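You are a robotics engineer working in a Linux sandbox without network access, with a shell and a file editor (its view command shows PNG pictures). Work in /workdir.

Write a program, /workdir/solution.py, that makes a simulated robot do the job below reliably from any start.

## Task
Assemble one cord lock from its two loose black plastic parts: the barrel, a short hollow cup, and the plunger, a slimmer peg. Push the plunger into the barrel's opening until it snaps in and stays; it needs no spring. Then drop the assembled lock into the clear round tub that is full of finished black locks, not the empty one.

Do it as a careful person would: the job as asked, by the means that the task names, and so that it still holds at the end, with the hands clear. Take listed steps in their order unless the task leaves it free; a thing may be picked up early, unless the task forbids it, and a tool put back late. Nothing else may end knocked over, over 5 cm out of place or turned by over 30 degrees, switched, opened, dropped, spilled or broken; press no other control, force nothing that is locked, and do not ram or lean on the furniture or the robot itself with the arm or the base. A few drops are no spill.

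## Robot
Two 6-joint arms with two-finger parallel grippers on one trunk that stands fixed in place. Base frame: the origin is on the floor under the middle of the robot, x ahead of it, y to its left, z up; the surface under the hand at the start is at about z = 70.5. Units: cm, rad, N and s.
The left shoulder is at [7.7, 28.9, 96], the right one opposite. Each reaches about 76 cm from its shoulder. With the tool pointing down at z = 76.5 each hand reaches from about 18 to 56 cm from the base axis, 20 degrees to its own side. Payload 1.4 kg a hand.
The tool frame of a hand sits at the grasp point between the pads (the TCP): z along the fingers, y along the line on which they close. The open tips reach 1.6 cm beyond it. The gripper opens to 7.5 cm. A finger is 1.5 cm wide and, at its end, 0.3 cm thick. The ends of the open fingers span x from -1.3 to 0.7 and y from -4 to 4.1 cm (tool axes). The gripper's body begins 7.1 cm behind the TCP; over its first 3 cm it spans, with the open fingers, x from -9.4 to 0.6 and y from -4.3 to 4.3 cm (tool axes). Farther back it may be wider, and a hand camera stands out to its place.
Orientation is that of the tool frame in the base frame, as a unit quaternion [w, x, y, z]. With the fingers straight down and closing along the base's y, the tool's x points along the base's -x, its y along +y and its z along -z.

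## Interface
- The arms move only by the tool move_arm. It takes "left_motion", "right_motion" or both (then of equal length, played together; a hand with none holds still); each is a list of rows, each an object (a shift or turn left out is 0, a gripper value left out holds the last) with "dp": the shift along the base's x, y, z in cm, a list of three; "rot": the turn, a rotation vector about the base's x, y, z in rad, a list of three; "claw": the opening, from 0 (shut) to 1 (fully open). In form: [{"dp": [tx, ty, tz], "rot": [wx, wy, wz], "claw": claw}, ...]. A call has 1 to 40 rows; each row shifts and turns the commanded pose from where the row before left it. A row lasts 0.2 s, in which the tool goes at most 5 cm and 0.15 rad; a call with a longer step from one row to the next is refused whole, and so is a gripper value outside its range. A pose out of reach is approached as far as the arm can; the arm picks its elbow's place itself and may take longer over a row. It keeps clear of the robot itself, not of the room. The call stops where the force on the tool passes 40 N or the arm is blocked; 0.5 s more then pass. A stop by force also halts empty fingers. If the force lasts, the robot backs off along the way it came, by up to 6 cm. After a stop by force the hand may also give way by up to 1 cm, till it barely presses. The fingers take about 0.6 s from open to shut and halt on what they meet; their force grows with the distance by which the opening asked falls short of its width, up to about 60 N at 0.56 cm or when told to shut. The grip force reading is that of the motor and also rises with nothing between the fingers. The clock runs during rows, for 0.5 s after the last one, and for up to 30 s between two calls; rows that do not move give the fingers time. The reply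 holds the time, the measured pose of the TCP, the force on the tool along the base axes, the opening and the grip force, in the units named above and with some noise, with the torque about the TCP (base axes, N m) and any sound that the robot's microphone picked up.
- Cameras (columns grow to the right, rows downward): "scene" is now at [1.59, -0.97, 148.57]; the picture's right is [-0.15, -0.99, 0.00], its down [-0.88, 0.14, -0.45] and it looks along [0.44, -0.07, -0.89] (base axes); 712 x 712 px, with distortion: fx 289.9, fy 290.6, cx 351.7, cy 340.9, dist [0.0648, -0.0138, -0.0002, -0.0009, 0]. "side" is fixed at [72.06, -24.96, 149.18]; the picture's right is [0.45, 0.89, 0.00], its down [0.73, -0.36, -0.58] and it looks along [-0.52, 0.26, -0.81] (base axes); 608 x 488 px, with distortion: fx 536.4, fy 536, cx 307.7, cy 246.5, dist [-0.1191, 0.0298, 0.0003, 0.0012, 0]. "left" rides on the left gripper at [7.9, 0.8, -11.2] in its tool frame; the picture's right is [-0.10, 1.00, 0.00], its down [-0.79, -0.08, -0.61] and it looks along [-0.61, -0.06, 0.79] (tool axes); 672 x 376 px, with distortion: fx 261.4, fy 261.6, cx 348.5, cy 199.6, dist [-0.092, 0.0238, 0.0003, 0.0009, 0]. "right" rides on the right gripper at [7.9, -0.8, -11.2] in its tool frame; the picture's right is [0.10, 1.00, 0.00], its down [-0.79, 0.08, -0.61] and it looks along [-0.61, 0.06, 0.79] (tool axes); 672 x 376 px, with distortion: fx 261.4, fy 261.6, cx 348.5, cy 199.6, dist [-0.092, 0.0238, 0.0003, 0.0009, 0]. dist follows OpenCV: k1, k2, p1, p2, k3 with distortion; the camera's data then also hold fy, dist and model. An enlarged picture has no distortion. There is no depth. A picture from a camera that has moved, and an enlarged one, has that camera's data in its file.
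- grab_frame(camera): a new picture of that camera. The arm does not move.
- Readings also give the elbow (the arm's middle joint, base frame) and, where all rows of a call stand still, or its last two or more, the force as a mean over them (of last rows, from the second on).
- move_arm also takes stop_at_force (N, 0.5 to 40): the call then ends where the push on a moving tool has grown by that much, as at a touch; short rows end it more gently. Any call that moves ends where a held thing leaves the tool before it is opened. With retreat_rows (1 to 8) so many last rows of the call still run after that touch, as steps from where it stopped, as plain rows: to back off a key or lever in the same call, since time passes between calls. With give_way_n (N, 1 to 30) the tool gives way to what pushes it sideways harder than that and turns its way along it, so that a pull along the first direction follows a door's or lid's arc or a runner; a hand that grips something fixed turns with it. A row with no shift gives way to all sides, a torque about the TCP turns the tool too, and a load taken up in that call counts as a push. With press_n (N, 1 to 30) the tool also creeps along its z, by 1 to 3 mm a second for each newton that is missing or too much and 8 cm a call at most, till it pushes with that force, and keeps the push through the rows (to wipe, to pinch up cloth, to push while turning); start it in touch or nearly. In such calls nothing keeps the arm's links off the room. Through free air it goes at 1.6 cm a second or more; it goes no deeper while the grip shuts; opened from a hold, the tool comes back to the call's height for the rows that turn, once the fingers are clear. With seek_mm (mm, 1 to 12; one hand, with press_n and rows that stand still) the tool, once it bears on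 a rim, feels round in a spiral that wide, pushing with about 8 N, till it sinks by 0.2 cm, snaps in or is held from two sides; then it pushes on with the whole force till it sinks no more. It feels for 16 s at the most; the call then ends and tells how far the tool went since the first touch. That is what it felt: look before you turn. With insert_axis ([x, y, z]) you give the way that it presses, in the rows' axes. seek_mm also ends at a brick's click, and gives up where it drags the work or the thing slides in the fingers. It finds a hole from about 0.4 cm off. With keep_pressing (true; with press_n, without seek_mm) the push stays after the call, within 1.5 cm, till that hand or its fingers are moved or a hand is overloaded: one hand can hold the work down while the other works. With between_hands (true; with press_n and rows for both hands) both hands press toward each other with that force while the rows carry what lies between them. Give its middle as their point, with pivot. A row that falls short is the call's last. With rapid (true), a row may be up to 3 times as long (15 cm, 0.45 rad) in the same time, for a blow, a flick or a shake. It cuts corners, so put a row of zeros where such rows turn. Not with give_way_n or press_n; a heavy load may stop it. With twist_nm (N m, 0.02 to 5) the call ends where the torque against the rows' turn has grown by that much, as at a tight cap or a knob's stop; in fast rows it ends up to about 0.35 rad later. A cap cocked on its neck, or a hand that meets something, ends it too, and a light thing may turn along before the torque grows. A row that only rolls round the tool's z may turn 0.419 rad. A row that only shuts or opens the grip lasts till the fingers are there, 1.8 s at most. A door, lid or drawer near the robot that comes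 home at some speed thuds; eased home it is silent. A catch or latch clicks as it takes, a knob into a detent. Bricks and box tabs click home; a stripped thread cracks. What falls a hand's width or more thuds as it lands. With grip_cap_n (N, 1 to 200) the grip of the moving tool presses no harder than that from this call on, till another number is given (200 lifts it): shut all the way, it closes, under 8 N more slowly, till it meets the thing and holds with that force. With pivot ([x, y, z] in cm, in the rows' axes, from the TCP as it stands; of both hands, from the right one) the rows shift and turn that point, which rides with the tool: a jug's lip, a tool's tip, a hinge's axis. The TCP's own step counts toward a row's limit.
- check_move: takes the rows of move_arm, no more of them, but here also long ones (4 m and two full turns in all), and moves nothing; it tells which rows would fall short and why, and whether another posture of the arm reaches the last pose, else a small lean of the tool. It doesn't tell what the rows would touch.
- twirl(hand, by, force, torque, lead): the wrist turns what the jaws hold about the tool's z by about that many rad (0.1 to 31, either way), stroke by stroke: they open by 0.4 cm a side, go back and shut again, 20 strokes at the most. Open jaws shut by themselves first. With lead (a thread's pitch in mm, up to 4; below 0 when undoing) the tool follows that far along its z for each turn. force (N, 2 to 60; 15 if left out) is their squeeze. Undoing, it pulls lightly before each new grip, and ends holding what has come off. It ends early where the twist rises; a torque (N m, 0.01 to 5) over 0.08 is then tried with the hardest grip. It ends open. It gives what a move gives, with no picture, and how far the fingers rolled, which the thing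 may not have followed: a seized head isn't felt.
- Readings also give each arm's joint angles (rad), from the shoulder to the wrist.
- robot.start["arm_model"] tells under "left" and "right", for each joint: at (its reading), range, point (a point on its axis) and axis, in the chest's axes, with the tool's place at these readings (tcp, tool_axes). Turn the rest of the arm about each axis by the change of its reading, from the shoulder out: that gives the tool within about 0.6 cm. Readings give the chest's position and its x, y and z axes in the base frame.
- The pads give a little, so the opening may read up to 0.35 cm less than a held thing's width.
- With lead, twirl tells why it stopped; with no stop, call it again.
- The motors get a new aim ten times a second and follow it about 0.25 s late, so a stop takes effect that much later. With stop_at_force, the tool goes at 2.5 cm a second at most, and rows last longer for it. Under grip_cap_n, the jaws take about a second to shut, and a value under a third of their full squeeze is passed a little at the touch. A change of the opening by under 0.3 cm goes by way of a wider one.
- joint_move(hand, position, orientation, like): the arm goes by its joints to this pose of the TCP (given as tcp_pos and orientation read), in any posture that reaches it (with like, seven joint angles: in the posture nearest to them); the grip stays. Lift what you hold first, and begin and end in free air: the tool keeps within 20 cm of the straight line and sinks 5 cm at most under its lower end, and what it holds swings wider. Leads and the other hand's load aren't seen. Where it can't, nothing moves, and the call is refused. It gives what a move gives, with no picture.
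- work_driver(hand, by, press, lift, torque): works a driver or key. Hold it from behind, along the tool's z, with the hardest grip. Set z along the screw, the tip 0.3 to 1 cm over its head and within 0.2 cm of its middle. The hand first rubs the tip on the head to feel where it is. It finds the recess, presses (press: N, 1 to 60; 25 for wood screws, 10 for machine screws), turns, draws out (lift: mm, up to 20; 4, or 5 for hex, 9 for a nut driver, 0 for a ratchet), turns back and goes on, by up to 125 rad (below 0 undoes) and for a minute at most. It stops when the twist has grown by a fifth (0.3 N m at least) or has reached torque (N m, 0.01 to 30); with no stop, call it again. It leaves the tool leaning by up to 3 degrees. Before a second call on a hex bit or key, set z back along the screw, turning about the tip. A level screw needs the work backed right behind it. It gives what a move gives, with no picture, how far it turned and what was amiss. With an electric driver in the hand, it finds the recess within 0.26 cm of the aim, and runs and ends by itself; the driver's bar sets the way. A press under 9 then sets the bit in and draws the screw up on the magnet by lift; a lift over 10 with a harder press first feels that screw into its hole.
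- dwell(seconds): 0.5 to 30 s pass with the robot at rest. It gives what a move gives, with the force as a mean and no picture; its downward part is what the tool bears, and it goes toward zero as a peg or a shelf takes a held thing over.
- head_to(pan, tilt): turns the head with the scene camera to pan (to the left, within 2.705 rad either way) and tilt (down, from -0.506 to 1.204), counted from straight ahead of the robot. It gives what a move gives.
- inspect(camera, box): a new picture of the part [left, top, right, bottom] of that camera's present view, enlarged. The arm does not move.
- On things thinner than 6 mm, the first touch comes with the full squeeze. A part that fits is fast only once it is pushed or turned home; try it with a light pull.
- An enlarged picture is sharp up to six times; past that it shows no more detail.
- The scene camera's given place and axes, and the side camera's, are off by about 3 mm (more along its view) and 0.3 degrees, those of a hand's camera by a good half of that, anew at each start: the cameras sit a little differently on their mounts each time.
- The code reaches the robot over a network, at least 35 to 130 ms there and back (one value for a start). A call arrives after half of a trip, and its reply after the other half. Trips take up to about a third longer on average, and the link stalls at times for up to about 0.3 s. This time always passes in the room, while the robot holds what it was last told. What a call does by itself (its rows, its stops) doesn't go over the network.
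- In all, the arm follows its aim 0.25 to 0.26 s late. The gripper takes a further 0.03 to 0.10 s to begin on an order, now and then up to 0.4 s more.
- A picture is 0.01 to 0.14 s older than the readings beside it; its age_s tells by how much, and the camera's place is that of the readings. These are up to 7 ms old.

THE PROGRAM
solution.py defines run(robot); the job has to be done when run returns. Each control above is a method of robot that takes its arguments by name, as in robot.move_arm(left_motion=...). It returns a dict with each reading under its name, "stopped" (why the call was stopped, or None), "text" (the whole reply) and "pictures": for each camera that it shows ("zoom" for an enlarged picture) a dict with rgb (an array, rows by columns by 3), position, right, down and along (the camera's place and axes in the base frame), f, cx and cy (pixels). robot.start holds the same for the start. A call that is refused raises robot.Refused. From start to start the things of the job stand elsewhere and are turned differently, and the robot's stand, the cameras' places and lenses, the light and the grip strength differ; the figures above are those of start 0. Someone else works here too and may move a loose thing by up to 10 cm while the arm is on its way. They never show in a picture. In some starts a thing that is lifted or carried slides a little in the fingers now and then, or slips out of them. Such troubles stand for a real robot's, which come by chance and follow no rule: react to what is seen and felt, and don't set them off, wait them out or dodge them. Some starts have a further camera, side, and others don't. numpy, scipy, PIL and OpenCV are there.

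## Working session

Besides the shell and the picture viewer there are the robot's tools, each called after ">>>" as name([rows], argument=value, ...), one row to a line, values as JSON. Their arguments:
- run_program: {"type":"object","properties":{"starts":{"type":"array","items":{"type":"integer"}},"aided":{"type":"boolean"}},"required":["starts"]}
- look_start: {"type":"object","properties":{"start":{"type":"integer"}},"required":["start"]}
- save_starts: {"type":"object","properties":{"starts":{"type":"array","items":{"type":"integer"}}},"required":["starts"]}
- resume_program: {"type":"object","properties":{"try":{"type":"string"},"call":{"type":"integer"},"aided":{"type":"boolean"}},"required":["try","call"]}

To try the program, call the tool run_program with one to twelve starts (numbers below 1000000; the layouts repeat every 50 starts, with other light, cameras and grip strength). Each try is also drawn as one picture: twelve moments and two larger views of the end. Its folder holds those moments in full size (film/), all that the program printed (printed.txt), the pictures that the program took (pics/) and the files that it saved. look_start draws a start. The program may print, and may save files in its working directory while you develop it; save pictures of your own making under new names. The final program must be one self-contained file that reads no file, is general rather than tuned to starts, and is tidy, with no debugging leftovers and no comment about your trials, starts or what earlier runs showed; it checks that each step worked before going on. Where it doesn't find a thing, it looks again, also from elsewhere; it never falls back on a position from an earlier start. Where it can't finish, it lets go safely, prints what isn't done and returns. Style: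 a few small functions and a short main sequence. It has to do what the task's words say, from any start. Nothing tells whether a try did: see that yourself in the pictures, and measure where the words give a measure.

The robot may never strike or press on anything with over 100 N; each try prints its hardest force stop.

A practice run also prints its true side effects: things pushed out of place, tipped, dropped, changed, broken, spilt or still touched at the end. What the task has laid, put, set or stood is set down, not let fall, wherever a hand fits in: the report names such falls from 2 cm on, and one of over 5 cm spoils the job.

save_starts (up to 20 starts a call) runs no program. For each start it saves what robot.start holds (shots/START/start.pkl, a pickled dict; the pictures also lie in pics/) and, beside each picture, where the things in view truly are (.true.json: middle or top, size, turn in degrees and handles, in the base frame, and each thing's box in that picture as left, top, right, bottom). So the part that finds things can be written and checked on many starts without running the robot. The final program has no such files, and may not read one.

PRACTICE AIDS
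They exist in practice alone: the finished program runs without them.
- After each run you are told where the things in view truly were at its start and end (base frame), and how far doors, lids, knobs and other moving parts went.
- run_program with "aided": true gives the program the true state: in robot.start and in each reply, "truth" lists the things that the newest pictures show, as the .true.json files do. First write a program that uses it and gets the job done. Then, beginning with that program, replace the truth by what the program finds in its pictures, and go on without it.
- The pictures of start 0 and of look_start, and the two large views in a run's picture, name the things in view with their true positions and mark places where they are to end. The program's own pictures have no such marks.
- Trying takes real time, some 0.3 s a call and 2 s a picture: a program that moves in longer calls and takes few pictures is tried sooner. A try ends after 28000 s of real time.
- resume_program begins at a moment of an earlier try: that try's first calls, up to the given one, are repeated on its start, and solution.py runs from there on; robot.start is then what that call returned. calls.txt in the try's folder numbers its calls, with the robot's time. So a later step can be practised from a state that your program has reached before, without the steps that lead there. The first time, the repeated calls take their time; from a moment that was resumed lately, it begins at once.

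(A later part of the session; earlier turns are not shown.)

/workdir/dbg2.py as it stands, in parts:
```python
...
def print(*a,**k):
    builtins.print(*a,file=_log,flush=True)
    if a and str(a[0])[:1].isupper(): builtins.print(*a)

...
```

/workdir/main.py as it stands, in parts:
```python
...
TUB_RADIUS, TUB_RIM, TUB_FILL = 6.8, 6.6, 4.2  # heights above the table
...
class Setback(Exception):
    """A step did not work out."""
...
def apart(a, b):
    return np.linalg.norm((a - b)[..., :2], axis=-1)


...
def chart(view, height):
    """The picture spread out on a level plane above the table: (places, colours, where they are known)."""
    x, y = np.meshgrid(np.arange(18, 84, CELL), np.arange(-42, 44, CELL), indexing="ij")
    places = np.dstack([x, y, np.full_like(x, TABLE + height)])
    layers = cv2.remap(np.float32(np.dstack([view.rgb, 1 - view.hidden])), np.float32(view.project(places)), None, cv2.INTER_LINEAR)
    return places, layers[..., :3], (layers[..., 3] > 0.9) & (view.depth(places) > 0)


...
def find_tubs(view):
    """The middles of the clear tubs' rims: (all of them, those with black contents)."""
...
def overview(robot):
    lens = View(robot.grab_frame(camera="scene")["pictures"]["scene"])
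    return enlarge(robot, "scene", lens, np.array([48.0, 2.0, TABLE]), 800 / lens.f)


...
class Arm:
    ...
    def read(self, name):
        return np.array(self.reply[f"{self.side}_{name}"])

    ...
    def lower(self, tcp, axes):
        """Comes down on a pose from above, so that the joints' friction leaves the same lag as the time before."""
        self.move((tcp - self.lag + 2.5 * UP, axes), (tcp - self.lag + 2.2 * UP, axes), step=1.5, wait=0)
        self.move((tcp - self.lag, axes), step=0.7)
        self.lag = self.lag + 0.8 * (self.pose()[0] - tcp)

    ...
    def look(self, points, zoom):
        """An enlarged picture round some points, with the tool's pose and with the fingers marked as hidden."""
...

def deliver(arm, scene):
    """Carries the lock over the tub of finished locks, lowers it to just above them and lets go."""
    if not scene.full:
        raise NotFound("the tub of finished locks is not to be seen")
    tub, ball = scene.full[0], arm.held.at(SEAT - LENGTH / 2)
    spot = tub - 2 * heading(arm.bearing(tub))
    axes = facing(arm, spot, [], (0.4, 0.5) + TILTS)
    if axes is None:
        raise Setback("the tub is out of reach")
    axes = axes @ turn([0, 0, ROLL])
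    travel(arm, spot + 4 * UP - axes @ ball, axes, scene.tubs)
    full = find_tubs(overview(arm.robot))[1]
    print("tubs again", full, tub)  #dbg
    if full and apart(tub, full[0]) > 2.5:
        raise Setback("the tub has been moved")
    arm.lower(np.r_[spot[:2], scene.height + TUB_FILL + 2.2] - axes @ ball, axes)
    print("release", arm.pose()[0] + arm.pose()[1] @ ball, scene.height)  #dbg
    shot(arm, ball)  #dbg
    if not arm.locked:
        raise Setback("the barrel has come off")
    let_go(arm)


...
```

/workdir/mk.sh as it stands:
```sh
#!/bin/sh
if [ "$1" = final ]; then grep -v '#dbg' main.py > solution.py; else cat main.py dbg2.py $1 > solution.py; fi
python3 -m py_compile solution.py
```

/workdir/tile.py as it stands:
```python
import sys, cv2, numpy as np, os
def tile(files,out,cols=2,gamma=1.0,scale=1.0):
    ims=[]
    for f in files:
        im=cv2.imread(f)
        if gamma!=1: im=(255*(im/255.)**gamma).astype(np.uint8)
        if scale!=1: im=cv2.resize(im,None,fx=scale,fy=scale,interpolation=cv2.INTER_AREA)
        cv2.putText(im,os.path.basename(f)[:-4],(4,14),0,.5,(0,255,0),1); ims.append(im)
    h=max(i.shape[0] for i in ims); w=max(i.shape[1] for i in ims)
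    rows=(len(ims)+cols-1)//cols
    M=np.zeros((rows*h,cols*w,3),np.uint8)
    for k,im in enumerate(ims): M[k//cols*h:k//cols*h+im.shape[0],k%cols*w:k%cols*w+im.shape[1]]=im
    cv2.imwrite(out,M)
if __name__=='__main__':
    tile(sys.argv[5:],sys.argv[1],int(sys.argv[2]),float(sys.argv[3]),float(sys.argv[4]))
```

View /workdir/runs/048_start138/film.png

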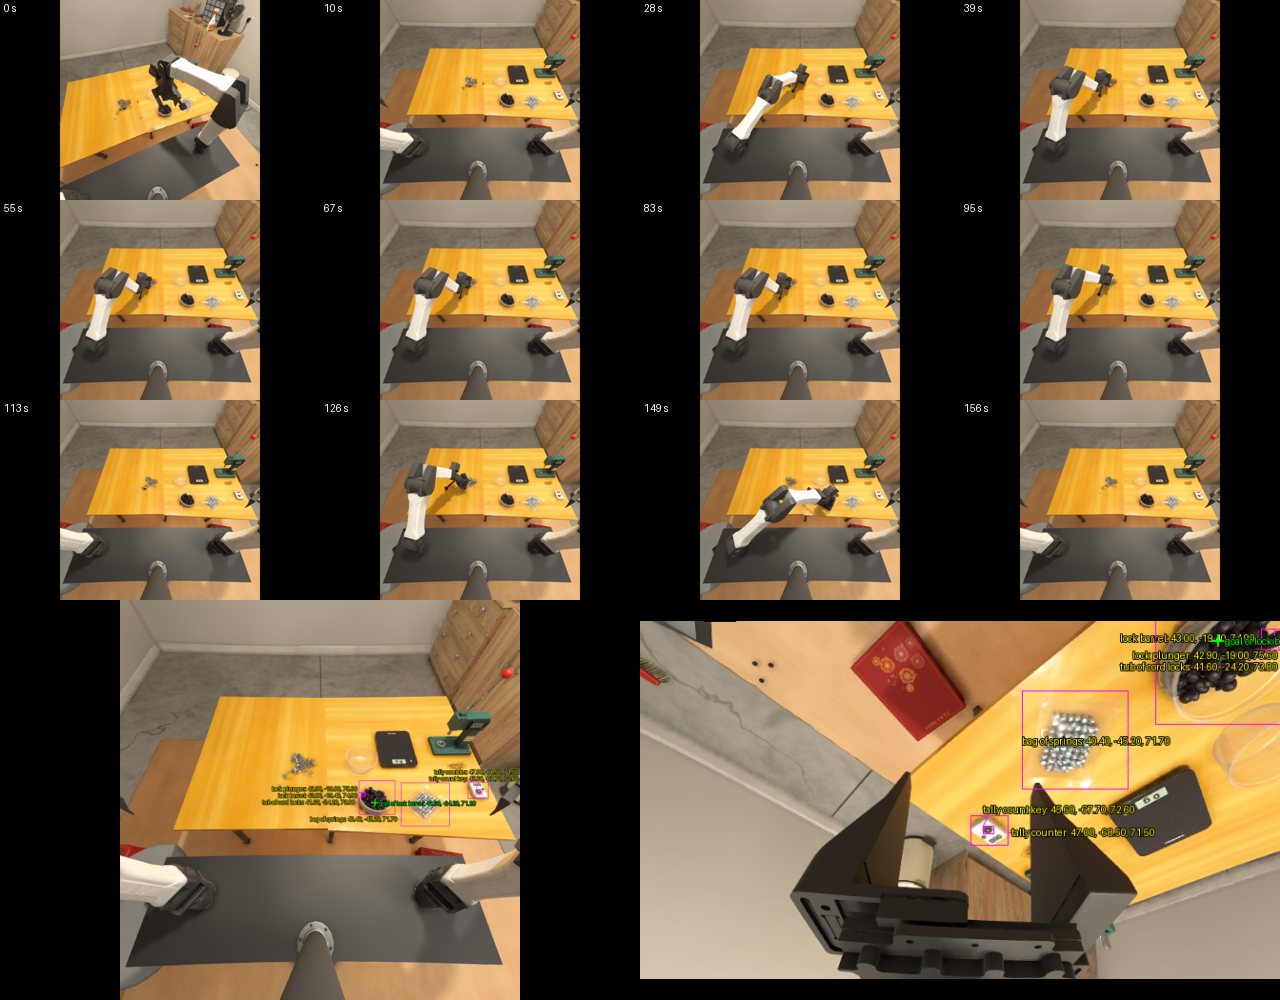

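```bash
cd /workdir && tail -22 runs/048_start138/calls.txt | cut -c1-200; python3 tile.py v/a.png 2 1 1 runs/048_start138/d040_s.jpg $(ls runs/048_start9/d*_s.jpg | tail -1) runs/048_start138/film/10_149s.png $(ls runs/048_start138/pics/*zoom.png | tail -3 | head -1)
```

```text
119 127.4 s move_arm
120 127.4 s inspect
121 128.4 s move_arm
122 129.2 s move_arm
123 130.0 s move_arm
124 130.7 s move_arm
125 131.5 s move_arm
126 131.6 s inspect
127 133.6 s move_arm
128 135.1 s move_arm
129 140.0 s move_arm
130 140.1 s grab_frame
131 140.1 s inspect
132 141.4 s move_arm
133 142.9 s move_arm
134 143.0 s inspect
135 144.8 s move_arm
136 146.7 s move_arm
137 148.7 s move_arm
138 155.9 s move_arm
139 155.9 s grab_frame
140 156.0 s inspect
```

View /workdir/v/a.png

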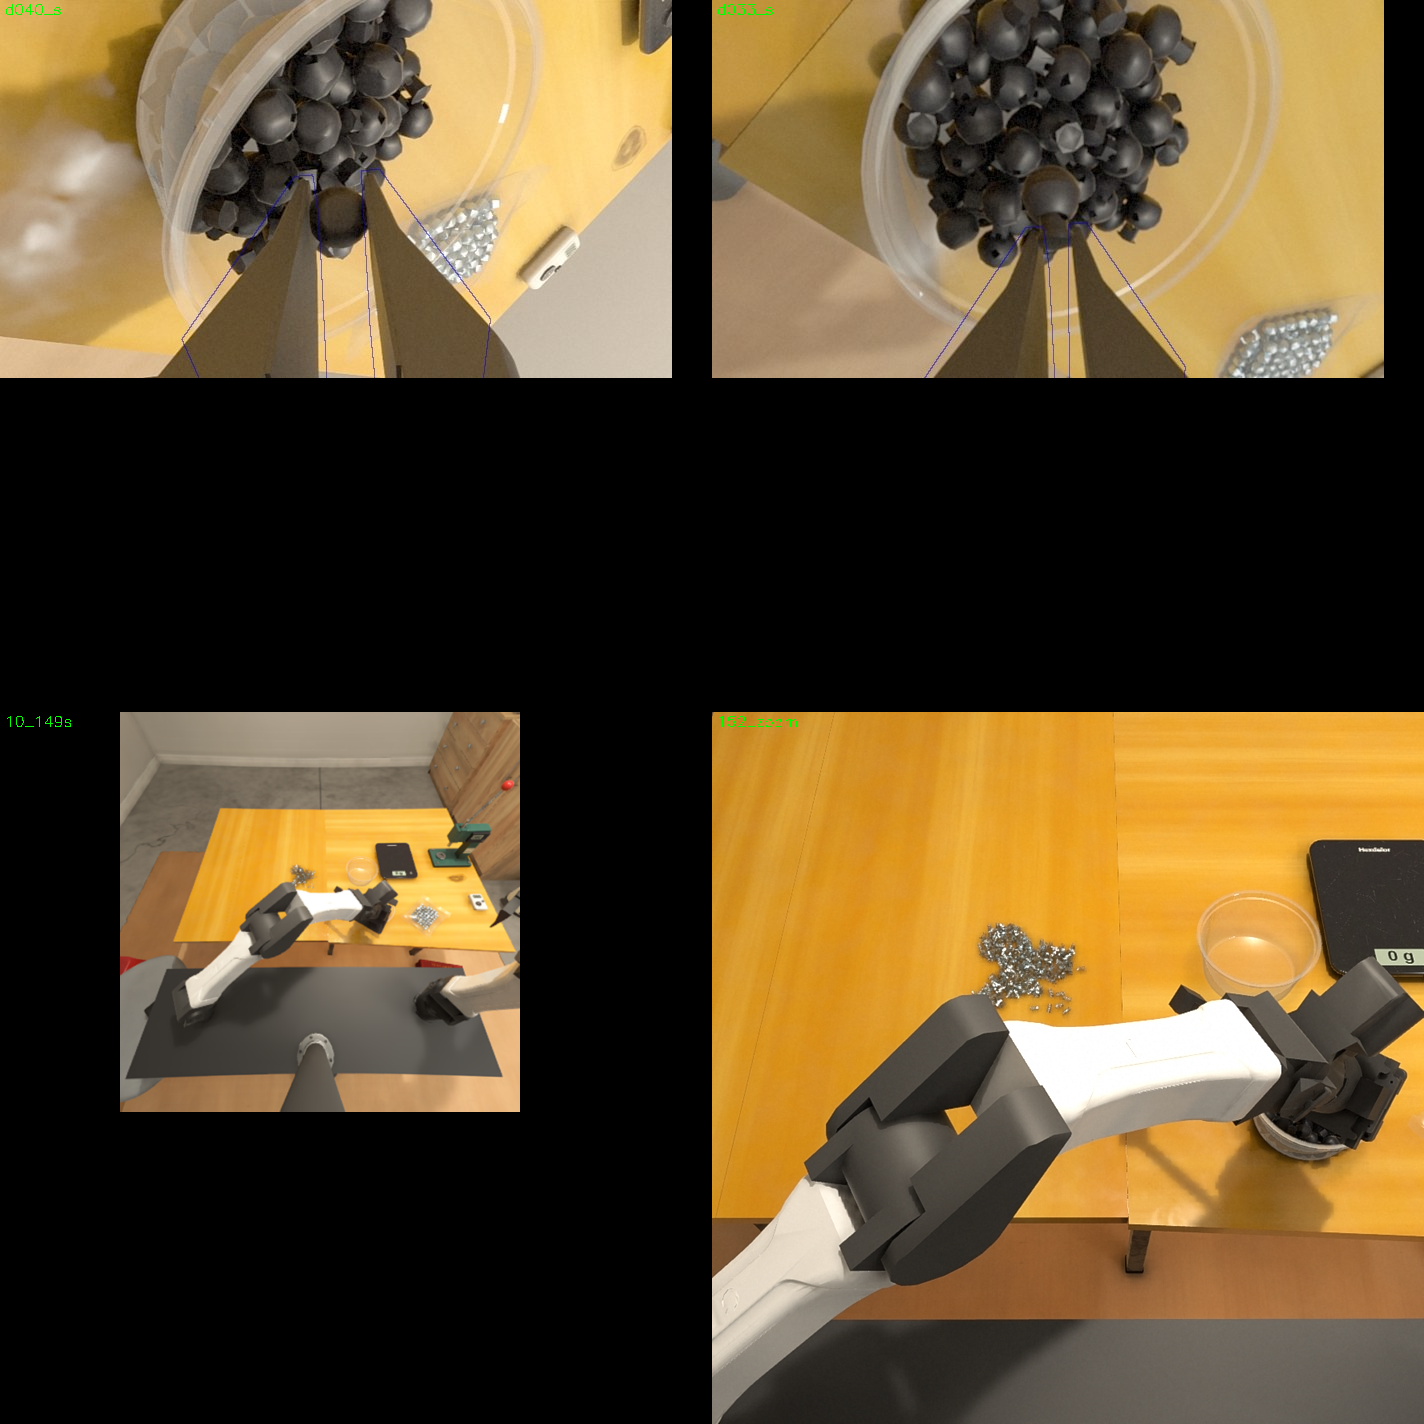

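```bash
cd /workdir && python3 - <<'E'
s=open('main.py').read()
old=s[s.index("    full = find_tubs(overview(arm.robot))[1]\n"):s.index("    arm.lower(np.r_[spot[:2], scene.height + TUB_FILL")]
new='''    if not over_locks(arm, spot):
        raise Setback("the tub is not under the hand")
'''
s=s.replace(old,new)
s=s.replace('''def deliver(arm, scene):''','''def over_locks(arm, spot):
    """Whether the hand's camera sees a black heap all round this spot."""
    view = arm.look(spot, zoom=1)
    places, colours, known = chart(view, TUB_FILL)
    dark = colours[..., 0] < 0.6 * np.percentile(colours[known, 0], 70)
    print("heap", dark[known & (apart(places, spot) < 2.5)].mean(), (known & (apart(places, spot) < 2.5)).sum(), np.percentile(colours[known & (apart(places, spot) < 2.5), 0], [50, 90]), np.percentile(colours[known, 0], 70))  #dbg
    return dark[known & (apart(places, spot) < 2.5)].mean() > 0.7


def deliver(arm, scene):''')
open('main.py','w').write(s)
E
./mk.sh
```

```text
(no output)
```

>>> run_program(starts=[1001,1022,1037,1019,1016,1010,1011,1027,1032,1035])

```text
start 1001: the program ran to its end; ended at 91 s after 76 calls; force stops 0; side effects: none; picture: runs/049_start1001/film.png
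truly, at the start (base frame, cm): lock barrel middle [66.6, 3.7, 71.2], turned 132.0 degrees; tub of cord locks middle [41.3, -19.6, 73.8], turned -46.0 degrees; bag of springs middle [45.4, -45.2, 71.7]; empty clear tub middle [66.2, -20.5, 73.8], turned -90.0 degrees; lock plunger middle [64.5, -5.0, 71.2], turned -90.0 degrees
truly, at the end (base frame, cm): lock barrel middle [40.1, -15.4, 74.8], turned 74.0 degrees; tub of cord locks middle [41.3, -19.6, 73.8], turned -46.0 degrees; bag of springs middle [45.4, -45.2, 71.7]; tally count key middle [50.6, -67.7, 72.6], slid to -0.0 (shut 0.0, open 0.2); tally counter middle [52.0, -68.5, 71.5], turned -90.0 degrees
truly, parts that move: tally count key slides from 0 (shut) to 2 (open) mm: -0 at the start, -0 to -0 on the way, -0 at the end; tally reset key slides from 0 (shut) to 2 (open) mm: -0 at the start, -0 to -0 on the way, -0 at the end; kitchen scale tare button slides from 0 (shut) to 2 (open) mm: -0 at the start, -0 to -0 on the way, -0 at the end; lock spring coils slides from 0 (shut) to 7 (open) mm: 0 at the start, 0 to 0 on the way, 0 at the end
Done: the lock is in the tub of finished locks.

start 1022: the program ran to its end; ended at 106 s after 90 calls; force stops 0; side effects: none; picture: runs/049_start1022/film.png
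truly, at the start (base frame, cm): lock barrel middle [59.8, 0.0, 71.2], turned 129.0 degrees; tub of cord locks middle [38.0, -24.3, 73.8], turned 38.0 degrees; bag of springs middle [40.4, -45.2, 71.7]; empty clear tub middle [61.2, -20.5, 73.8], turned -90.0 degrees; kitchen scale tare button middle [61.9, -44.0, 72.4], slid to -0.0 (shut 0.0, open 0.2); lock plunger middle [59.5, -5.0, 71.2], turned -90.0 degrees; kitchen scale middle [70.5, -38.5, 71.4], turned -90.0 degrees
truly, at the end (base frame, cm): lock barrel middle [37.8, -19.9, 73.7], turned 27.0 degrees; tub of cord locks middle [38.0, -24.3, 73.8], turned 38.0 degrees; bag of springs middle [40.4, -45.2, 71.7]; tally count key middle [45.6, -67.7, 72.6], slid to -0.0 (shut 0.0, open 0.2); tally counter middle [47.0, -68.5, 71.5], turned -90.0 degrees; lock plunger middle [37.7, -19.4, 74.3], turned -178.0 degrees
truly, parts that move: kitchen scale tare button slides from 0 (shut) to 2 (open) mm: -0 at the start, -0 to -0 on the way, -0 at the end; tally count key slides from 0 (shut) to 2 (open) mm: -0 at the start, -0 to -0 on the way, -0 at the end; tally reset key slides from 0 (shut) to 2 (open) mm: -0 at the start, -0 to -0 on the way, -0 at the end; lock spring coils slides from 0 (shut) to 7 (open) mm: 0 at the start, 0 to 0 on the way, 0 at the end
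Done: the lock is in the tub of finished locks.

start 1037: the program ran to its end; ended at 103 s after 94 calls; force stops 0; side effects: none; picture: runs/049_start1037/film.png
truly, at the start (base frame, cm): lock barrel middle [65.2, 15.0, 71.2], turned 107.0 degrees; tub of cord locks middle [50.4, -18.0, 73.8], turned -85.0 degrees; bag of springs middle [45.4, -40.2, 71.7]; empty clear tub middle [66.2, -15.5, 73.8], turned -90.0 degrees; lock plunger middle [64.5, 0.0, 71.2], turned -90.0 degrees
truly, at the end (base frame, cm): lock barrel middle [50.5, -17.6, 75.4], turned -36.0 degrees; tub of cord locks middle [50.4, -18.0, 73.8], turned -85.0 degrees; bag of springs middle [45.4, -40.2, 71.7]; tally count key middle [50.6, -62.7, 72.6], slid to -0.0 (shut 0.0, open 0.2); tally counter middle [52.0, -63.5, 71.5], turned -90.0 degrees
truly, parts that move: tally count key slides from 0 (shut) to 2 (open) mm: -0 at the start, -0 to -0 on the way, -0 at the end; tally reset key slides from 0 (shut) to 2 (open) mm: -0 at the start, -0 to -0 on the way, -0 at the end; kitchen scale tare button slides from 0 (shut) to 2 (open) mm: -0 at the start, -0 to -0 on the way, -0 at the end; lock spring coils slides from 0 (shut) to 7 (open) mm: 0 at the start, 0 to 0 on the way, 0 at the end
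Done: the lock is in the tub of finished locks.

start 1019: the program ran to its end; ended at 202 s after 165 calls; force stops 0; side effects: none; picture: runs/049_start1019/film.png
truly, at the start (base frame, cm): lock barrel middle [33.2, 17.6, 71.2], turned -94.0 degrees; tub of cord locks middle [31.6, -13.7, 73.8], turned -136.0 degrees; empty clear tub middle [56.2, -15.5, 73.8], turned -90.0 degrees; lock plunger middle [54.5, 0.0, 71.2], turned -90.0 degrees; bag of springs middle [35.4, -40.2, 71.7]
truly, at the end (base frame, cm): lock barrel middle [29.4, -9.9, 74.8], turned -85.0 degrees; tub of cord locks middle [31.6, -13.7, 73.8], turned -136.0 degrees; bag of springs middle [35.4, -40.2, 71.7]; tally count key middle [40.6, -62.7, 72.6], slid to -0.0 (shut 0.0, open 0.2); tally counter middle [42.0, -63.5, 71.5], turned -90.0 degrees; kitchen scale tare button middle [56.9, -39.0, 72.4], slid to -0.0 (shut 0.0, open 0.2)
truly, parts that move: tally count key slides from 0 (shut) to 2 (open) mm: -0 at the start, -0 to -0 on the way, -0 at the end; tally reset key slides from 0 (shut) to 2 (open) mm: -0 at the start, -0 to -0 on the way, -0 at the end; kitchen scale tare button slides from 0 (shut) to 2 (open) mm: -0 at the start, -0 to -0 on the way, -0 at the end; lock spring coils slides from 0 (shut) to 7 (open) mm: 0 at the start, 0 to 0 on the way, 0 at the end
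Trying again: the arm stopped: out of reach.
Trying again: the arm stopped: out of reach.
Trying again: the arm stopped: out of reach.
Trying again: the arm stopped: out of reach.
Trying again: the arm stopped: out of reach.
Trying again: the arm stopped: out of reach.
Trying again: the arm stopped: out of reach.
Trying again: the arm stopped: out of reach.
Trying again: the arm stopped: out of reach.
Trying again: the arm stopped: out of reach.
Trying again: the arm stopped: out of reach.
Trying again: the arm stopped: out of reach.
Done: the lock is in the tub of finished locks.

start 1016: the program ran to its end; ended at 109 s after 102 calls; force stops 0; side effects: none; picture: runs/049_start1016/film.png
truly, at the start (base frame, cm): lock barrel middle [44.7, -7.4, 71.2], turned 24.0 degrees; tub of cord locks middle [40.6, -25.1, 73.8], turned 32.0 degrees; bag of springs middle [40.4, -45.2, 71.7]; empty clear tub middle [61.2, -20.5, 73.8], turned -90.0 degrees; lock plunger middle [59.5, -5.0, 71.2], turned -90.0 degrees; kitchen scale tare button middle [61.9, -44.0, 72.4], slid to -0.0 (shut 0.0, open 0.2)
truly, at the end (base frame, cm): lock barrel middle [41.1, -20.9, 74.4], turned 27.0 degrees; tub of cord locks middle [40.6, -25.1, 73.8], turned 32.0 degrees; bag of springs middle [40.4, -45.2, 71.7]; tally count key middle [45.6, -67.7, 72.6], slid to -0.0 (shut 0.0, open 0.2); tally counter middle [47.0, -68.5, 71.5], turned -90.0 degrees; lock plunger middle [41.0, -20.1, 74.1], turned -175.0 degrees
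truly, parts that move: kitchen scale tare button slides from 0 (shut) to 2 (open) mm: -0 at the start, -0 to -0 on the way, -0 at the end; tally count key slides from 0 (shut) to 2 (open) mm: -0 at the start, -0 to -0 on the way, -0 at the end; tally reset key slides from 0 (shut) to 2 (open) mm: -0 at the start, -0 to -0 on the way, -0 at the end; lock spring coils slides from 0 (shut) to 7 (open) mm: 0 at the start, 0 to 0 on the way, 0 at the end
Done: the lock is in the tub of finished locks.

start 1010: the program ran to its end; ended at 463 s after 483 calls; force stops 0; side effects: none; picture: runs/049_start1010/film.png
truly, at the start (base frame, cm): lock barrel middle [46.5, 2.6, 71.2], turned -172.0 degrees; tub of cord locks middle [37.2, -10.6, 73.8], turned -151.0 degrees; empty clear tub middle [56.2, -15.5, 73.8], turned -90.0 degrees; bag of springs middle [35.4, -40.2, 71.7]; lock plunger middle [54.5, 0.0, 71.2], turned -90.0 degrees; kitchen scale tare button middle [56.9, -39.0, 72.4], slid to -0.0 (shut 0.0, open 0.2); kitchen scale middle [65.5, -33.5, 71.4], turned -90.0 degrees
truly, at the end (base frame, cm): lock barrel middle [36.2, -5.8, 74.4], turned -167.0 degrees; tub of cord locks middle [37.2, -10.6, 73.8], turned -151.0 degrees; bag of springs middle [35.4, -40.2, 71.7]; tally count key middle [40.6, -62.7, 72.6], slid to -0.0 (shut 0.0, open 0.2); tally counter middle [42.0, -63.5, 71.5], turned -90.0 degrees
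truly, parts that move: kitchen scale tare button slides from 0 (shut) to 2 (open) mm: -0 at the start, -0 to -0 on the way, -0 at the end; tally count key slides from 0 (shut) to 2 (open) mm: -0 at the start, -0 to -0 on the way, -0 at the end; tally reset key slides from 0 (shut) to 2 (open) mm: -0 at the start, -0 to -0 on the way, -0 at the end; lock spring coils slides from 0 (shut) to 7 (open) mm: 0 at the start, 0 to 0 on the way, 0 at the end
MISS 0.06
MISS 0.06
MISS -0.1
MISS 0.2
MISS -0.2
MISS 0.3
Set down [ 0.57  2.04 -0.9 ] 0.5662526798032941 [48.9 31.8 71.5] [ 0.55  0.01 -0.83]
Trying again: the plunger does not snap in.
Done: the lock is in the tub of finished locks.

start 1011: the program ran to its end; ended at 88 s after 74 calls; force stops 0; side effects: none; picture: runs/049_start1011/film.png
truly, at the start (base frame, cm): lock barrel middle [51.2, 7.7, 71.2], turned 156.0 degrees; tub of cord locks middle [37.9, -16.4, 73.8], turned 19.0 degrees; bag of springs middle [40.4, -40.2, 71.7]; empty clear tub middle [61.2, -15.5, 73.8], turned -90.0 degrees; lock plunger middle [59.5, 0.0, 71.2], turned -90.0 degrees
truly, at the end (base frame, cm): lock barrel middle [35.1, -13.7, 74.9], turned 54.0 degrees; tub of cord locks middle [37.9, -16.4, 73.8], turned 19.0 degrees; bag of springs middle [40.4, -40.2, 71.7]; tally count key middle [45.6, -62.7, 72.6], slid to -0.0 (shut 0.0, open 0.2); tally counter middle [47.0, -63.5, 71.5], turned -90.0 degrees
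truly, parts that move: tally count key slides from 0 (shut) to 2 (open) mm: -0 at the start, -0 to -0 on the way, -0 at the end; tally reset key slides from 0 (shut) to 2 (open) mm: -0 at the start, -0 to -0 on the way, -0 at the end; kitchen scale tare button slides from 0 (shut) to 2 (open) mm: -0 at the start, -0 to -0 on the way, -0 at the end; lock spring coils slides from 0 (shut) to 7 (open) mm: 0 at the start, 0 to 0 on the way, 0 at the end
Done: the lock is in the tub of finished locks.

start 1027: the program ran to its end; ended at 143 s after 137 calls; force stops 0; side effects: none; picture: runs/049_start1027/film.png
truly, at the start (base frame, cm): lock barrel middle [55.4, 1.5, 71.2], turned -158.0 degrees; tub of cord locks middle [42.8, -10.9, 73.8], turned -116.0 degrees; bag of springs middle [45.4, -40.2, 71.7]; lock plunger middle [64.5, 0.0, 71.2], turned -90.0 degrees; empty clear tub middle [66.2, -15.5, 73.8], turned -90.0 degrees
truly, at the end (base frame, cm): lock barrel middle [43.3, -7.4, 75.2], turned 113.0 degrees; tub of cord locks middle [42.8, -10.9, 73.8], turned -116.0 degrees; bag of springs middle [45.4, -40.2, 71.7]; tally count key middle [50.6, -62.7, 72.6], slid to -0.0 (shut 0.0, open 0.2); tally counter middle [52.0, -63.5, 71.5], turned -90.0 degrees
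truly, parts that move: tally count key slides from 0 (shut) to 2 (open) mm: -0 at the start, -0 to -0 on the way, -0 at the end; tally reset key slides from 0 (shut) to 2 (open) mm: -0 at the start, -0 to -0 on the way, -0 at the end; kitchen scale tare button slides from 0 (shut) to 2 (open) mm: -0 at the start, -0 to -0 on the way, -0 at the end; lock spring coils slides from 0 (shut) to 7 (open) mm: 0 at the start, 0 to 0 on the way, 0 at the end
Done: the lock is in the tub of finished locks.

start 1032: the program ran to its end; ended at 121 s after 111 calls; force stops 0; side effects: none; picture: runs/049_start1032/film.png
truly, at the start (base frame, cm): lock barrel middle [53.3, 5.0, 71.2], turned 107.0 degrees; tub of cord locks middle [43.9, -20.0, 73.8], turned 62.0 degrees; bag of springs middle [40.4, -40.2, 71.7]; empty clear tub middle [61.2, -15.5, 73.8], turned -90.0 degrees; kitchen scale tare button middle [61.9, -39.0, 72.4], slid to -0.0 (shut 0.0, open 0.2); lock plunger middle [59.5, 0.0, 71.2], turned -90.0 degrees; kitchen scale middle [70.5, -33.5, 71.4], turned -90.0 degrees
truly, at the end (base frame, cm): lock barrel middle [45.6, -16.1, 74.1], turned 21.0 degrees; tub of cord locks middle [43.9, -20.0, 73.8], turned 62.0 degrees; bag of springs middle [40.4, -40.2, 71.7]; tally count key middle [45.6, -62.7, 72.6], slid to -0.0 (shut 0.0, open 0.2); tally counter middle [47.0, -63.5, 71.5], turned -90.0 degrees
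truly, parts that move: kitchen scale tare button slides from 0 (shut) to 2 (open) mm: -0 at the start, -0 to -0 on the way, -0 at the end; tally count key slides from 0 (shut) to 2 (open) mm: -0 at the start, -0 to -0 on the way, -0 at the end; tally reset key slides from 0 (shut) to 2 (open) mm: -0 at the start, -0 to -0 on the way, -0 at the end; lock spring coils slides from 0 (shut) to 7 (open) mm: 0 at the start, 0 to 0 on the way, 0 at the end
Done: the lock is in the tub of finished locks.

start 1035: the program ran to its end; ended at 90 s after 79 calls; force stops 0; side effects: none; picture: runs/049_start1035/film.png
truly, at the start (base frame, cm): lock barrel middle [41.9, 15.2, 71.2], turned 147.0 degrees; tub of cord locks middle [35.6, 0.2, 73.8], turned 95.0 degrees; empty clear tub middle [61.2, -15.5, 73.8], turned -90.0 degrees; lock plunger middle [59.5, 0.0, 71.2], turned -90.0 degrees; bag of springs middle [40.4, -40.2, 71.7]
truly, at the end (base frame, cm): lock barrel middle [34.9, 4.0, 74.1], turned 92.0 degrees; tub of cord locks middle [35.6, 0.2, 73.8], turned 95.0 degrees; bag of springs middle [40.4, -40.2, 71.7]; tally count key middle [45.6, -62.7, 72.6], slid to -0.0 (shut 0.0, open 0.2); tally counter middle [47.0, -63.5, 71.5], turned -90.0 degrees
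truly, parts that move: tally count key slides from 0 (shut) to 2 (open) mm: -0 at the start, -0 to -0 on the way, -0 at the end; kitchen scale tare button slides from 0 (shut) to 2 (open) mm: -0 at the start, -0 to -0 on the way, -0 at the end; lock spring coils slides from 0 (shut) to 7 (open) mm: 0 at the start, 0 to 0 on the way, 0 at the end
Done: the lock is in the tub of finished locks.
```

```bash
cd /workdir && grep -h "heap\|margin" runs/049*/log.txt | awk '{print}' | cut -c1-130 | head -50; echo; grep -v "^grip miss\|^ m\|entry\|held" runs/049_start1019/log.txt | head -30; echo; sed -n 1,90p runs/049_start1010/log.txt | grep -v "held"
```

```text
 m1 0.98 plunger [64.63 -6.04 71.6 ] [-1.4 -0.8 57.3] score 1.119 margin 0.197
 m8 1.00 barrel [66.81  3.29 71.8 ] [-1.8 -0.3 57.3] score 1.006 margin 0.081
heap 0.859608745684695 869 [ 31.93 124.1 ] 186.0039
 m1 0.99 plunger [54.74 -1.43 71.75] [-1.3  0.1 57.3] score 1.115 margin 0.169
 m7 1.00 barrel [46.81  1.1  71.45] [-1.9  0.4 57.3] score 1.087 margin 0.080
 m107 0.98 plunger [50.13 31.83 71.23] [-1.1 -1.  57.3] score 1.114 margin 0.164
 m113 1.00 barrel [40.54  6.08 71.34] [-1.6  0.3 57.3] score 1.093 margin 0.076
heap 0.8843069873997709 873 [ 22.72 133.41] 199.06621
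 m1 0.99 plunger [59.68  0.08 70.01] [-0.5 -1.2 57.3] score 1.120 margin 0.141
 m9 1.00 barrel [51.44  8.04 70.07] [ 0.6 -1.6 57.3] score 1.050 margin 0.034
heap 0.997716894977169 876 [21.87 56.43] 227.51093
 m1 0.99 plunger [59.91 -5.95 71.09] [-1.  -0.2 57.3] score 1.116 margin 0.160
 m7 1.00 barrel [45.08 -8.31 71.05] [-0.8 -0.5 57.3] score 1.101 margin 0.062
heap 1.0 870 [22.77 50.82] 213.12305
 m1 1.00 plunger [54.7  -1.1  70.49] [ 1.1  2.1 57.2] score 1.124 margin 0.160
 m34 1.00 barrel [33.38 16.54 70.25] [ 1.5  1.4 57.3] score 1.085 margin 0.065
heap 1.0 876 [14.54 39.81] 196.07812
 m1 0.98 plunger [59.87 -6.95 71.76] [-1.  -0.3 57.3] score 1.109 margin 0.056
 m10 0.95 barrel [60.52 -1.52 71.55] [-0.8 -0.3 57.3] score 1.031 margin 0.024
heap 0.8924485125858124 874 [71.51 99.99] 165.30019
 m1 0.98 plunger [64.64 -1.46 71.82] [-1.2  0.3 57.3] score 1.118 margin 0.166
 m15 1.00 barrel [55.53 -0.   71.79] [-1.7  0.8 57.3] score 1.093 margin 0.066
heap 0.9736540664375716 873 [24.   49.62] 199.89764
 m1 1.00 plunger [59.99 -1.85 71.63] [-0.5  1.1 57.3] score 1.117 margin 0.161
 m11 0.98 barrel [54.12  3.47 71.09] [-0.7  0.8 57.3] score 1.064 margin 0.062
heap 0.8440366972477065 872 [ 27.62 114.71] 164.77948
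 m1 0.99 plunger [59.68 -0.74 70.72] [ 0.6  1.6 57.3] score 1.119 margin 0.157
 m11 1.00 barrel [42.18 14.77 70.45] [ 0.7  1.  57.3] score 1.058 margin 0.032
heap 0.9931428571428571 875 [20.88 59.02] 213.0
 m1 0.99 plunger [64.82 -1.41 71.72] [-1.   0.3 57.3] score 1.125 margin 0.157
 m7 0.99 barrel [65.99 14.19 71.5 ] [-1.  -0.1 57.3] score 1.012 margin 0.042
heap 0.979381443298969 873 [21.92 54.67] 178.47168

tip [-0.03 -0.18  0.17] 0.0006880618503285196
spot [32.55 17.55 71.25] core -1.58 flank -1.37 around -0.08
spot [53.55 -0.   71.25] core -1.34 flank -0.46 around -0.01
Trying again: the arm stopped: out of reach.
spot [32.55 17.55 71.25] core -1.59 flank -1.38 around -0.08
spot [51.15 34.2  71.25] core -1.56 flank -1.39 around -1.18
Trying again: the arm stopped: out of reach.
spot [32.55 17.55 71.25] core -1.59 flank -1.38 around -0.08
spot [50.85 33.75 71.25] core -1.53 flank -1.44 around -1.16
Trying again: the arm stopped: out of reach.
spot [32.55 17.55 71.25] core -1.59 flank -1.38 around -0.08
spot [50.7  33.75 71.25] core -1.57 flank -1.40 around -1.17
Trying again: the arm stopped: out of reach.
spot [32.55 17.55 71.25] core -1.59 flank -1.38 around -0.07
spot [51.   33.75 71.25] core -1.53 flank -1.43 around -1.16
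Trying again: the arm stopped: out of reach.
spot [32.55 17.55 71.25] core -1.58 flank -1.37 around -0.07
spot [50.85 34.05 71.25] core -1.54 flank -1.44 around -1.16
Trying again: the arm stopped: out of reach.
spot [32.55 17.55 71.25] core -1.59 flank -1.38 around -0.08
spot [50.7  33.9  71.25] core -1.58 flank -1.41 around -1.17
Trying again: the arm stopped: out of reach.
spot [32.55 17.55 71.25] core -1.58 flank -1.38 around -0.08
spot [51.3  33.75 71.25] core -1.53 flank -1.43 around -1.17
Trying again: the arm stopped: out of reach.
spot [32.55 17.55 71.25] core -1.59 flank -1.37 around -0.08
spot [51.6  34.05 71.25] core -1.52 flank -1.44 around -1.17
Trying again: the arm stopped: out of reach.
spot [32.55 17.55 71.25] core -1.59 flank -1.37 around -0.08
spot [51.3  33.75 71.25] core -1.52 flank -1.43 around -1.16

tip [ 0.11 -0.03  0.03] 0.013722670897519051
spot [46.8   3.   71.25] core -1.57 flank -1.39 around -0.07
spot [54.9   0.45 71.25] core -1.35 flank -0.52 around -0.01
 m1 0.99 plunger [54.74 -1.43 71.75] [-1.3  0.1 57.3] score 1.115 margin 0.169
 m2 0.93 plunger [54.76 -1.6  71.33] [-2.8  0.3 57.2] score 1.076 
 m3 0.82 plunger [54.57 -1.55 71.42] [-4.2  1.  57.1] score 1.082 
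grip miss [-0.29  0.1  -1.21] calls 7
 m4 0.81 plunger [54.52 -1.49 71.4 ] [-4.3  1.  57.1] score 1.056 
grip miss [-0.12 -0.    0.07] calls 12
 m5 1.00 plunger [53.95 -1.04 73.73] [-3.3 -1.  57.2] score 1.112 
 m6 0.98 plunger [53.95 -1.04 73.73] [-3.2 -1.3 57.2] score 1.108 
 m7 1.00 barrel [46.81  1.1  71.45] [-1.9  0.4 57.3] score 1.087 margin 0.080
lean 0.3
 m8 0.96 barrel [46.43  1.16 71.67] [-3.2  1.8 57.2] score 1.045 
 m9 1.00 plunger [47.39  0.81 74.  ] [-15.7  10.   54.2] score 1.142 
entry ahead 1.343 radial 0.029 side -0.264 calls 17 [ 1.05 -0.02  2.24]
 m10 0.96 barrel [46.49  1.2  71.67] [-3.6  2.1 57.1] score 1.046 
 m11 1.00 plunger [46.69  1.03 73.43] [-14.    9.4  54.8] score 1.134 
entry ahead 0.452 radial 0.054 side 0.008 calls 20 [ 1.07 -0.01  2.21]
 m12 1.00 barrel [45.87  1.45 71.66] [-3.1  2.8 57.1] score 0.975 
depth 0.523 far -0.169 aside -0.008 share 0.57 angle 10.3 [ 0.01  0.01 -0.01]
 m14 1.00 barrel [45.69  1.67 71.22] [-3.1  2.1 57.2] score 0.939 
depth 0.574 far -0.170 aside 0.017 share 0.57 angle 0.5 [ 0.    0.01 -0.  ]
pressed 11 [ 0.5 -1.2  9.5] False
 m16 1.00 barrel [45.84  1.58 71.32] [-3.3  1.9 57.2] score 0.954 
depth 0.495 far -0.092 aside -0.017 share 0.57 angle 0.9 [ 0.01  0.   -0.  ]
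pressed 14 [ 0.6 -1.4 12.6] False
 m18 1.00 barrel [45.91  1.51 71.36] [-2.3  2.7 57.2] score 0.948 
depth 0.575 far -0.158 aside 0.000 share 0.57 angle 0.6 [ 0.  0. -0.]
pressed 18 [ 1.3  0.2 16.8] False
 m20 0.00 score 0.000 
MISS 0.06
 m21 1.00 plunger [45.33  2.04 75.33] [-1.9  2.  57.2] score 1.143 
 m22 1.00 barrel [45.88  1.74 71.3 ] [-3.5  1.9 57.2] score 1.051 
lean 0.3
 m23 0.98 barrel [45.39  1.85 71.68] [-3.4  1.8 57.2] score 1.041 
 m24 1.00 plunger [46.36  1.37 74.03] [-17.3  11.6  53.4] score 1.131 
entry ahead 1.273 radial -0.155 side -0.169 calls 65 [ 1.05 -0.02  2.24]
 m25 1.00 barrel [45.47  1.91 71.76] [-3.5  2.  57.2] score 1.039 
 m26 1.00 plunger [45.39  1.94 73.38] [-14.6  10.6  54.4] score 1.138 
entry ahead 0.200 radial 0.191 side 0.008 calls 77 [ 1.11 -0.02  2.15]
 m27 0.98 barrel [45.38  1.87 71.69] [-3.5  2.  57.2] score 1.068 
 m28 1.00 plunger [45.94  1.45 73.76] [-16.1  11.2  53.8] score 1.133 
entry ahead 0.884 radial -0.070 side 0.012 calls 86 [ 1.06 -0.02  2.23]
 m29 0.98 barrel [45.41  1.91 71.69] [-3.4  1.9 57.2] score 1.056 
 m30 1.00 plunger [45.74  1.65 73.51] [-15.3  10.4  54.2] score 1.128 
entry ahead 0.499 radial -0.075 side 0.021 calls 88 [ 1.06 -0.02  2.23]
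 m31 0.99 barrel [44.95  2.22 71.74] [-2.7  2.6 57.2] score 0.977 
depth 0.593 far -0.123 aside 0.002 share 0.57 angle 12.4 [-0.01  0.    0.02]
 m33 1.00 barrel [44.4   2.45 71.27] [-2.4  2.7 57.2] score 0.946 
depth 0.576 far -0.063 aside -0.007 share 0.57 angle 0.9 [-0.01 -0.    0.02]
pressed 11 [-0.5 -0.7  9.9] False
 m35 1.00 barrel [44.75  2.37 71.34] [-3.2  1.9 57.2] score 0.958 
depth 0.459 far 0.020 aside -0.011 share 0.55 angle 0.9 [-0.01 -0.    0.02]
pressed 14 [-0.9  0.4 12.2] False
 m37 1.00 barrel [44.74  2.36 71.33] [-3.2  1.9 57.2] score 0.952 
depth 0.466 far 0.004 aside -0.018 share 0.57 angle 1.0 [-0.01 -0.    0.02]
pressed 18 [-1.5  1.  16.5] False
 m39 0.00 score 0.000 
MISS 0.06
 m40 1.00 plunger [44.47  2.61 75.37] [-1.7  2.  57.2] score 1.143 
 m41 0.99 barrel [44.91  2.35 71.28] [-3.4  2.  57.2] score 1.052 
lean 0.3
 m42 0.99 barrel [44.44  2.55 71.69] [-3.3  1.8 57.2] score 1.046 
 m43 1.00 plunger [45.38  2.06 73.88] [-17.3  11.3  53.4] score 1.126 
entry ahead 1.004 radial -0.498 side -0.139 calls 133 [ 1.06 -0.03  2.23]
 m44 1.00 barrel [44.41  2.58 71.75] [-3.5  1.9 57.2] score 1.054 
 m45 1.00 plunger [44.38  2.6  73.45] [-14.9  10.2  54.4] score 1.137 
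entry ahead 0.349 radial 0.098 side -0.008 calls 139 [ 1.09 -0.02  2.19]
 m46 1.00 barrel [43.78  3.06 71.66] [-3.5  1.9 57.2] score 1.019 
depth 0.306 far -0.148 aside 0.029 share 0.88 angle 12.3 [-0. -0.  0.]
 m48 1.00 barrel [43.5   3.16 71.72] [-3.3  2.2 57.2] score 0.972 
depth 0.674 far -0.213 aside -0.008 share 0.57 angle 11.3 [ 0.    0.01 -0.  ]
 m50 0.91 barrel [42.77  3.71 71.2 ] [-3.5  1.8 57.2] score 0.955 
depth 0.564 far -0.198 aside -0.028 share 0.57 angle 1.7 [-0.02 -0.    0.04]
pressed 11 [-0.7  0.3  9. ] False
 m52 0.95 barrel [43.37  3.32 71.28] [-3.6  1.7 57.2] score 0.976 
depth 0.301 far -0.205 aside -0.025 share 0.65 angle 0.6 [ 0.01  0.   -0.01]
```

```bash
cd /workdir && cat > g1.py <<'E'
import glob,re,sys,numpy as np
def nums(s): return np.array([float(x) for x in re.findall(r'-?\d+\.?\d*(?:e-?\d+)?',s)])
rows=[]
for f in sorted(glob.glob('runs/0[4-9][0-9]_*/log.txt')):
    if int(f[5:8])<int(sys.argv[1]): continue
    L=open(f).read().split('\n'); tip=None; held=None; lastm=None; prev=None
    for l in L:
        if l.startswith('tip'): tip=np.array([.55,0,1.6])+nums(l)[:3]
        if l.startswith(' m'): lastm=l.split()[1]
        if l.startswith('grip miss'): gm=nums(l)[:3]; share=lastm; held=None
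        if l.startswith(' held') and held is None:
            n=nums(l); held=n[:3],n[3:6]; w=n[6]
        if l.startswith('pressed') and held is not None and held is not prev:
            prev=held; d=tip-held[0]; h=d@held[1]; r=np.cross(held[1],[0,1,0])@d
            rows.append((h,'%s h %.2f radial %.2f tilt %.2f w %.2f share %s miss %s %s'%(f[5:-8].ljust(16),h,r,np.arctan2(-held[1][0],-held[1][2]),w,share,gm,l)))
for h,r in sorted(rows): print(r)
E
python3 g1.py 44; python3 tile.py v/a.png 3 1 0.9 runs/049_start1010/d00[2-5]_*.jpg runs/049_start1010/d01[4-5]_*.jpg
```

```text
049_start1010    h 0.73 radial -0.00 tilt 0.54 w 0.95 share 0.81 miss [-0.12 -0.    0.07] pressed 11 [ 0.5 -1.2  9.5] False
049_start1019    h 0.81 radial 0.03 tilt 0.59 w 0.95 share 0.78 miss [-0.04  0.03  0.1 ] pressed 3 [-0.5  1.1  2.4] True
048_start29      h 0.83 radial 0.18 tilt 0.53 w 0.92 share 0.80 miss [0.06 0.02 0.07] pressed 7 [ 1.7 -1.   3.5] True
049_start1011    h 0.83 radial 0.08 tilt 0.62 w 0.94 share 0.86 miss [ 0.06 -0.08  0.07] pressed 3 [-2.6  1.9  4.7] True
048_start138     h 0.84 radial 0.02 tilt 0.72 w 0.94 share 0.93 miss [-0.05 -0.02  0.01] pressed 6 [-0.5 -0.2  5.5] True
049_start1027    h 0.85 radial -0.12 tilt 0.71 w 0.93 share 0.90 miss [-0.1   0.08  0.08] pressed 5 [ 0.5 -0.4  5.4] True
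047_start133     h 0.85 radial 0.01 tilt 0.64 w 0.92 share 0.89 miss [ 0.03 -0.03  0.1 ] pressed 4 [-2.3 -0.5  8. ] True
049_start1037    h 0.85 radial -0.08 tilt 0.76 w 0.94 share 0.95 miss [-0.08  0.04  0.07] pressed 5 [-3.5  0.9  8.5] True
049_start1016    h 0.87 radial -0.06 tilt 0.69 w 0.94 share 0.90 miss [-0.03 -0.03 -0.02] pressed 5 [-2.8  3.9  6.7] True
047_start31      h 0.87 radial 0.12 tilt 0.64 w 0.93 share 0.89 miss [ 0.05 -0.06  0.04] pressed 3 [-0.6  0.8  3.2] True
049_start1010    h 0.89 radial 0.04 tilt 0.55 w 0.92 share 0.87 miss [ 0.05 -0.11  0.07] pressed 7 [-0.3 -0.1  6.5] True
048_start20      h 0.90 radial 0.04 tilt 0.59 w 0.94 share 0.82 miss [0.05 0.04 0.06] pressed 5 [-2.2  1.   7.2] True
047_start138     h 0.91 radial 0.03 tilt 0.72 w 0.94 share 0.90 miss [0.04 0.02 0.04] pressed 3 [-2.1  0.8  4.3] True
049_start1032    h 0.91 radial 0.17 tilt 0.53 w 0.96 share 0.77 miss [ 0.11 -0.04  0.08] pressed 6 [-2.1  1.8  5.5] True
048_start31      h 0.92 radial -0.04 tilt 0.64 w 0.93 share 0.85 miss [-0.1  -0.07  0.03] pressed 6 [-1.7  2.1  5.8] True
047_start29      h 0.93 radial 0.08 tilt 0.50 w 0.94 share 0.84 miss [0.08 0.02 0.04] pressed 5 [-1.6  0.5  6. ] True
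047_start20      h 0.95 radial -0.06 tilt 0.58 w 0.94 share 0.76 miss [-0.03  0.08 -0.  ] pressed 4 [-4.5  2.3  4.9] True
049_start1001    h 0.98 radial -0.03 tilt 0.87 w 0.93 share 0.90 miss [-0.05 -0.04 -0.03] pressed 5 [-1.5 -0.2  6.3] True
049_start1035    h 0.98 radial -0.12 tilt 0.57 w 0.93 share 0.85 miss [-0.09  0.04 -0.03] pressed 7 [1.9 0.1 2.6] True
048_start9       h 1.01 radial -0.01 tilt 0.63 w 0.94 share 0.85 miss [ 0.09  0.03 -0.02] pressed 6 [1.7 1.1 5.6] True
049_start1022    h 1.02 radial -0.00 tilt 0.64 w 0.96 share 0.83 miss [-0.11  0.03 -0.09] pressed 7 [-2.   0.3  4.8] True
```

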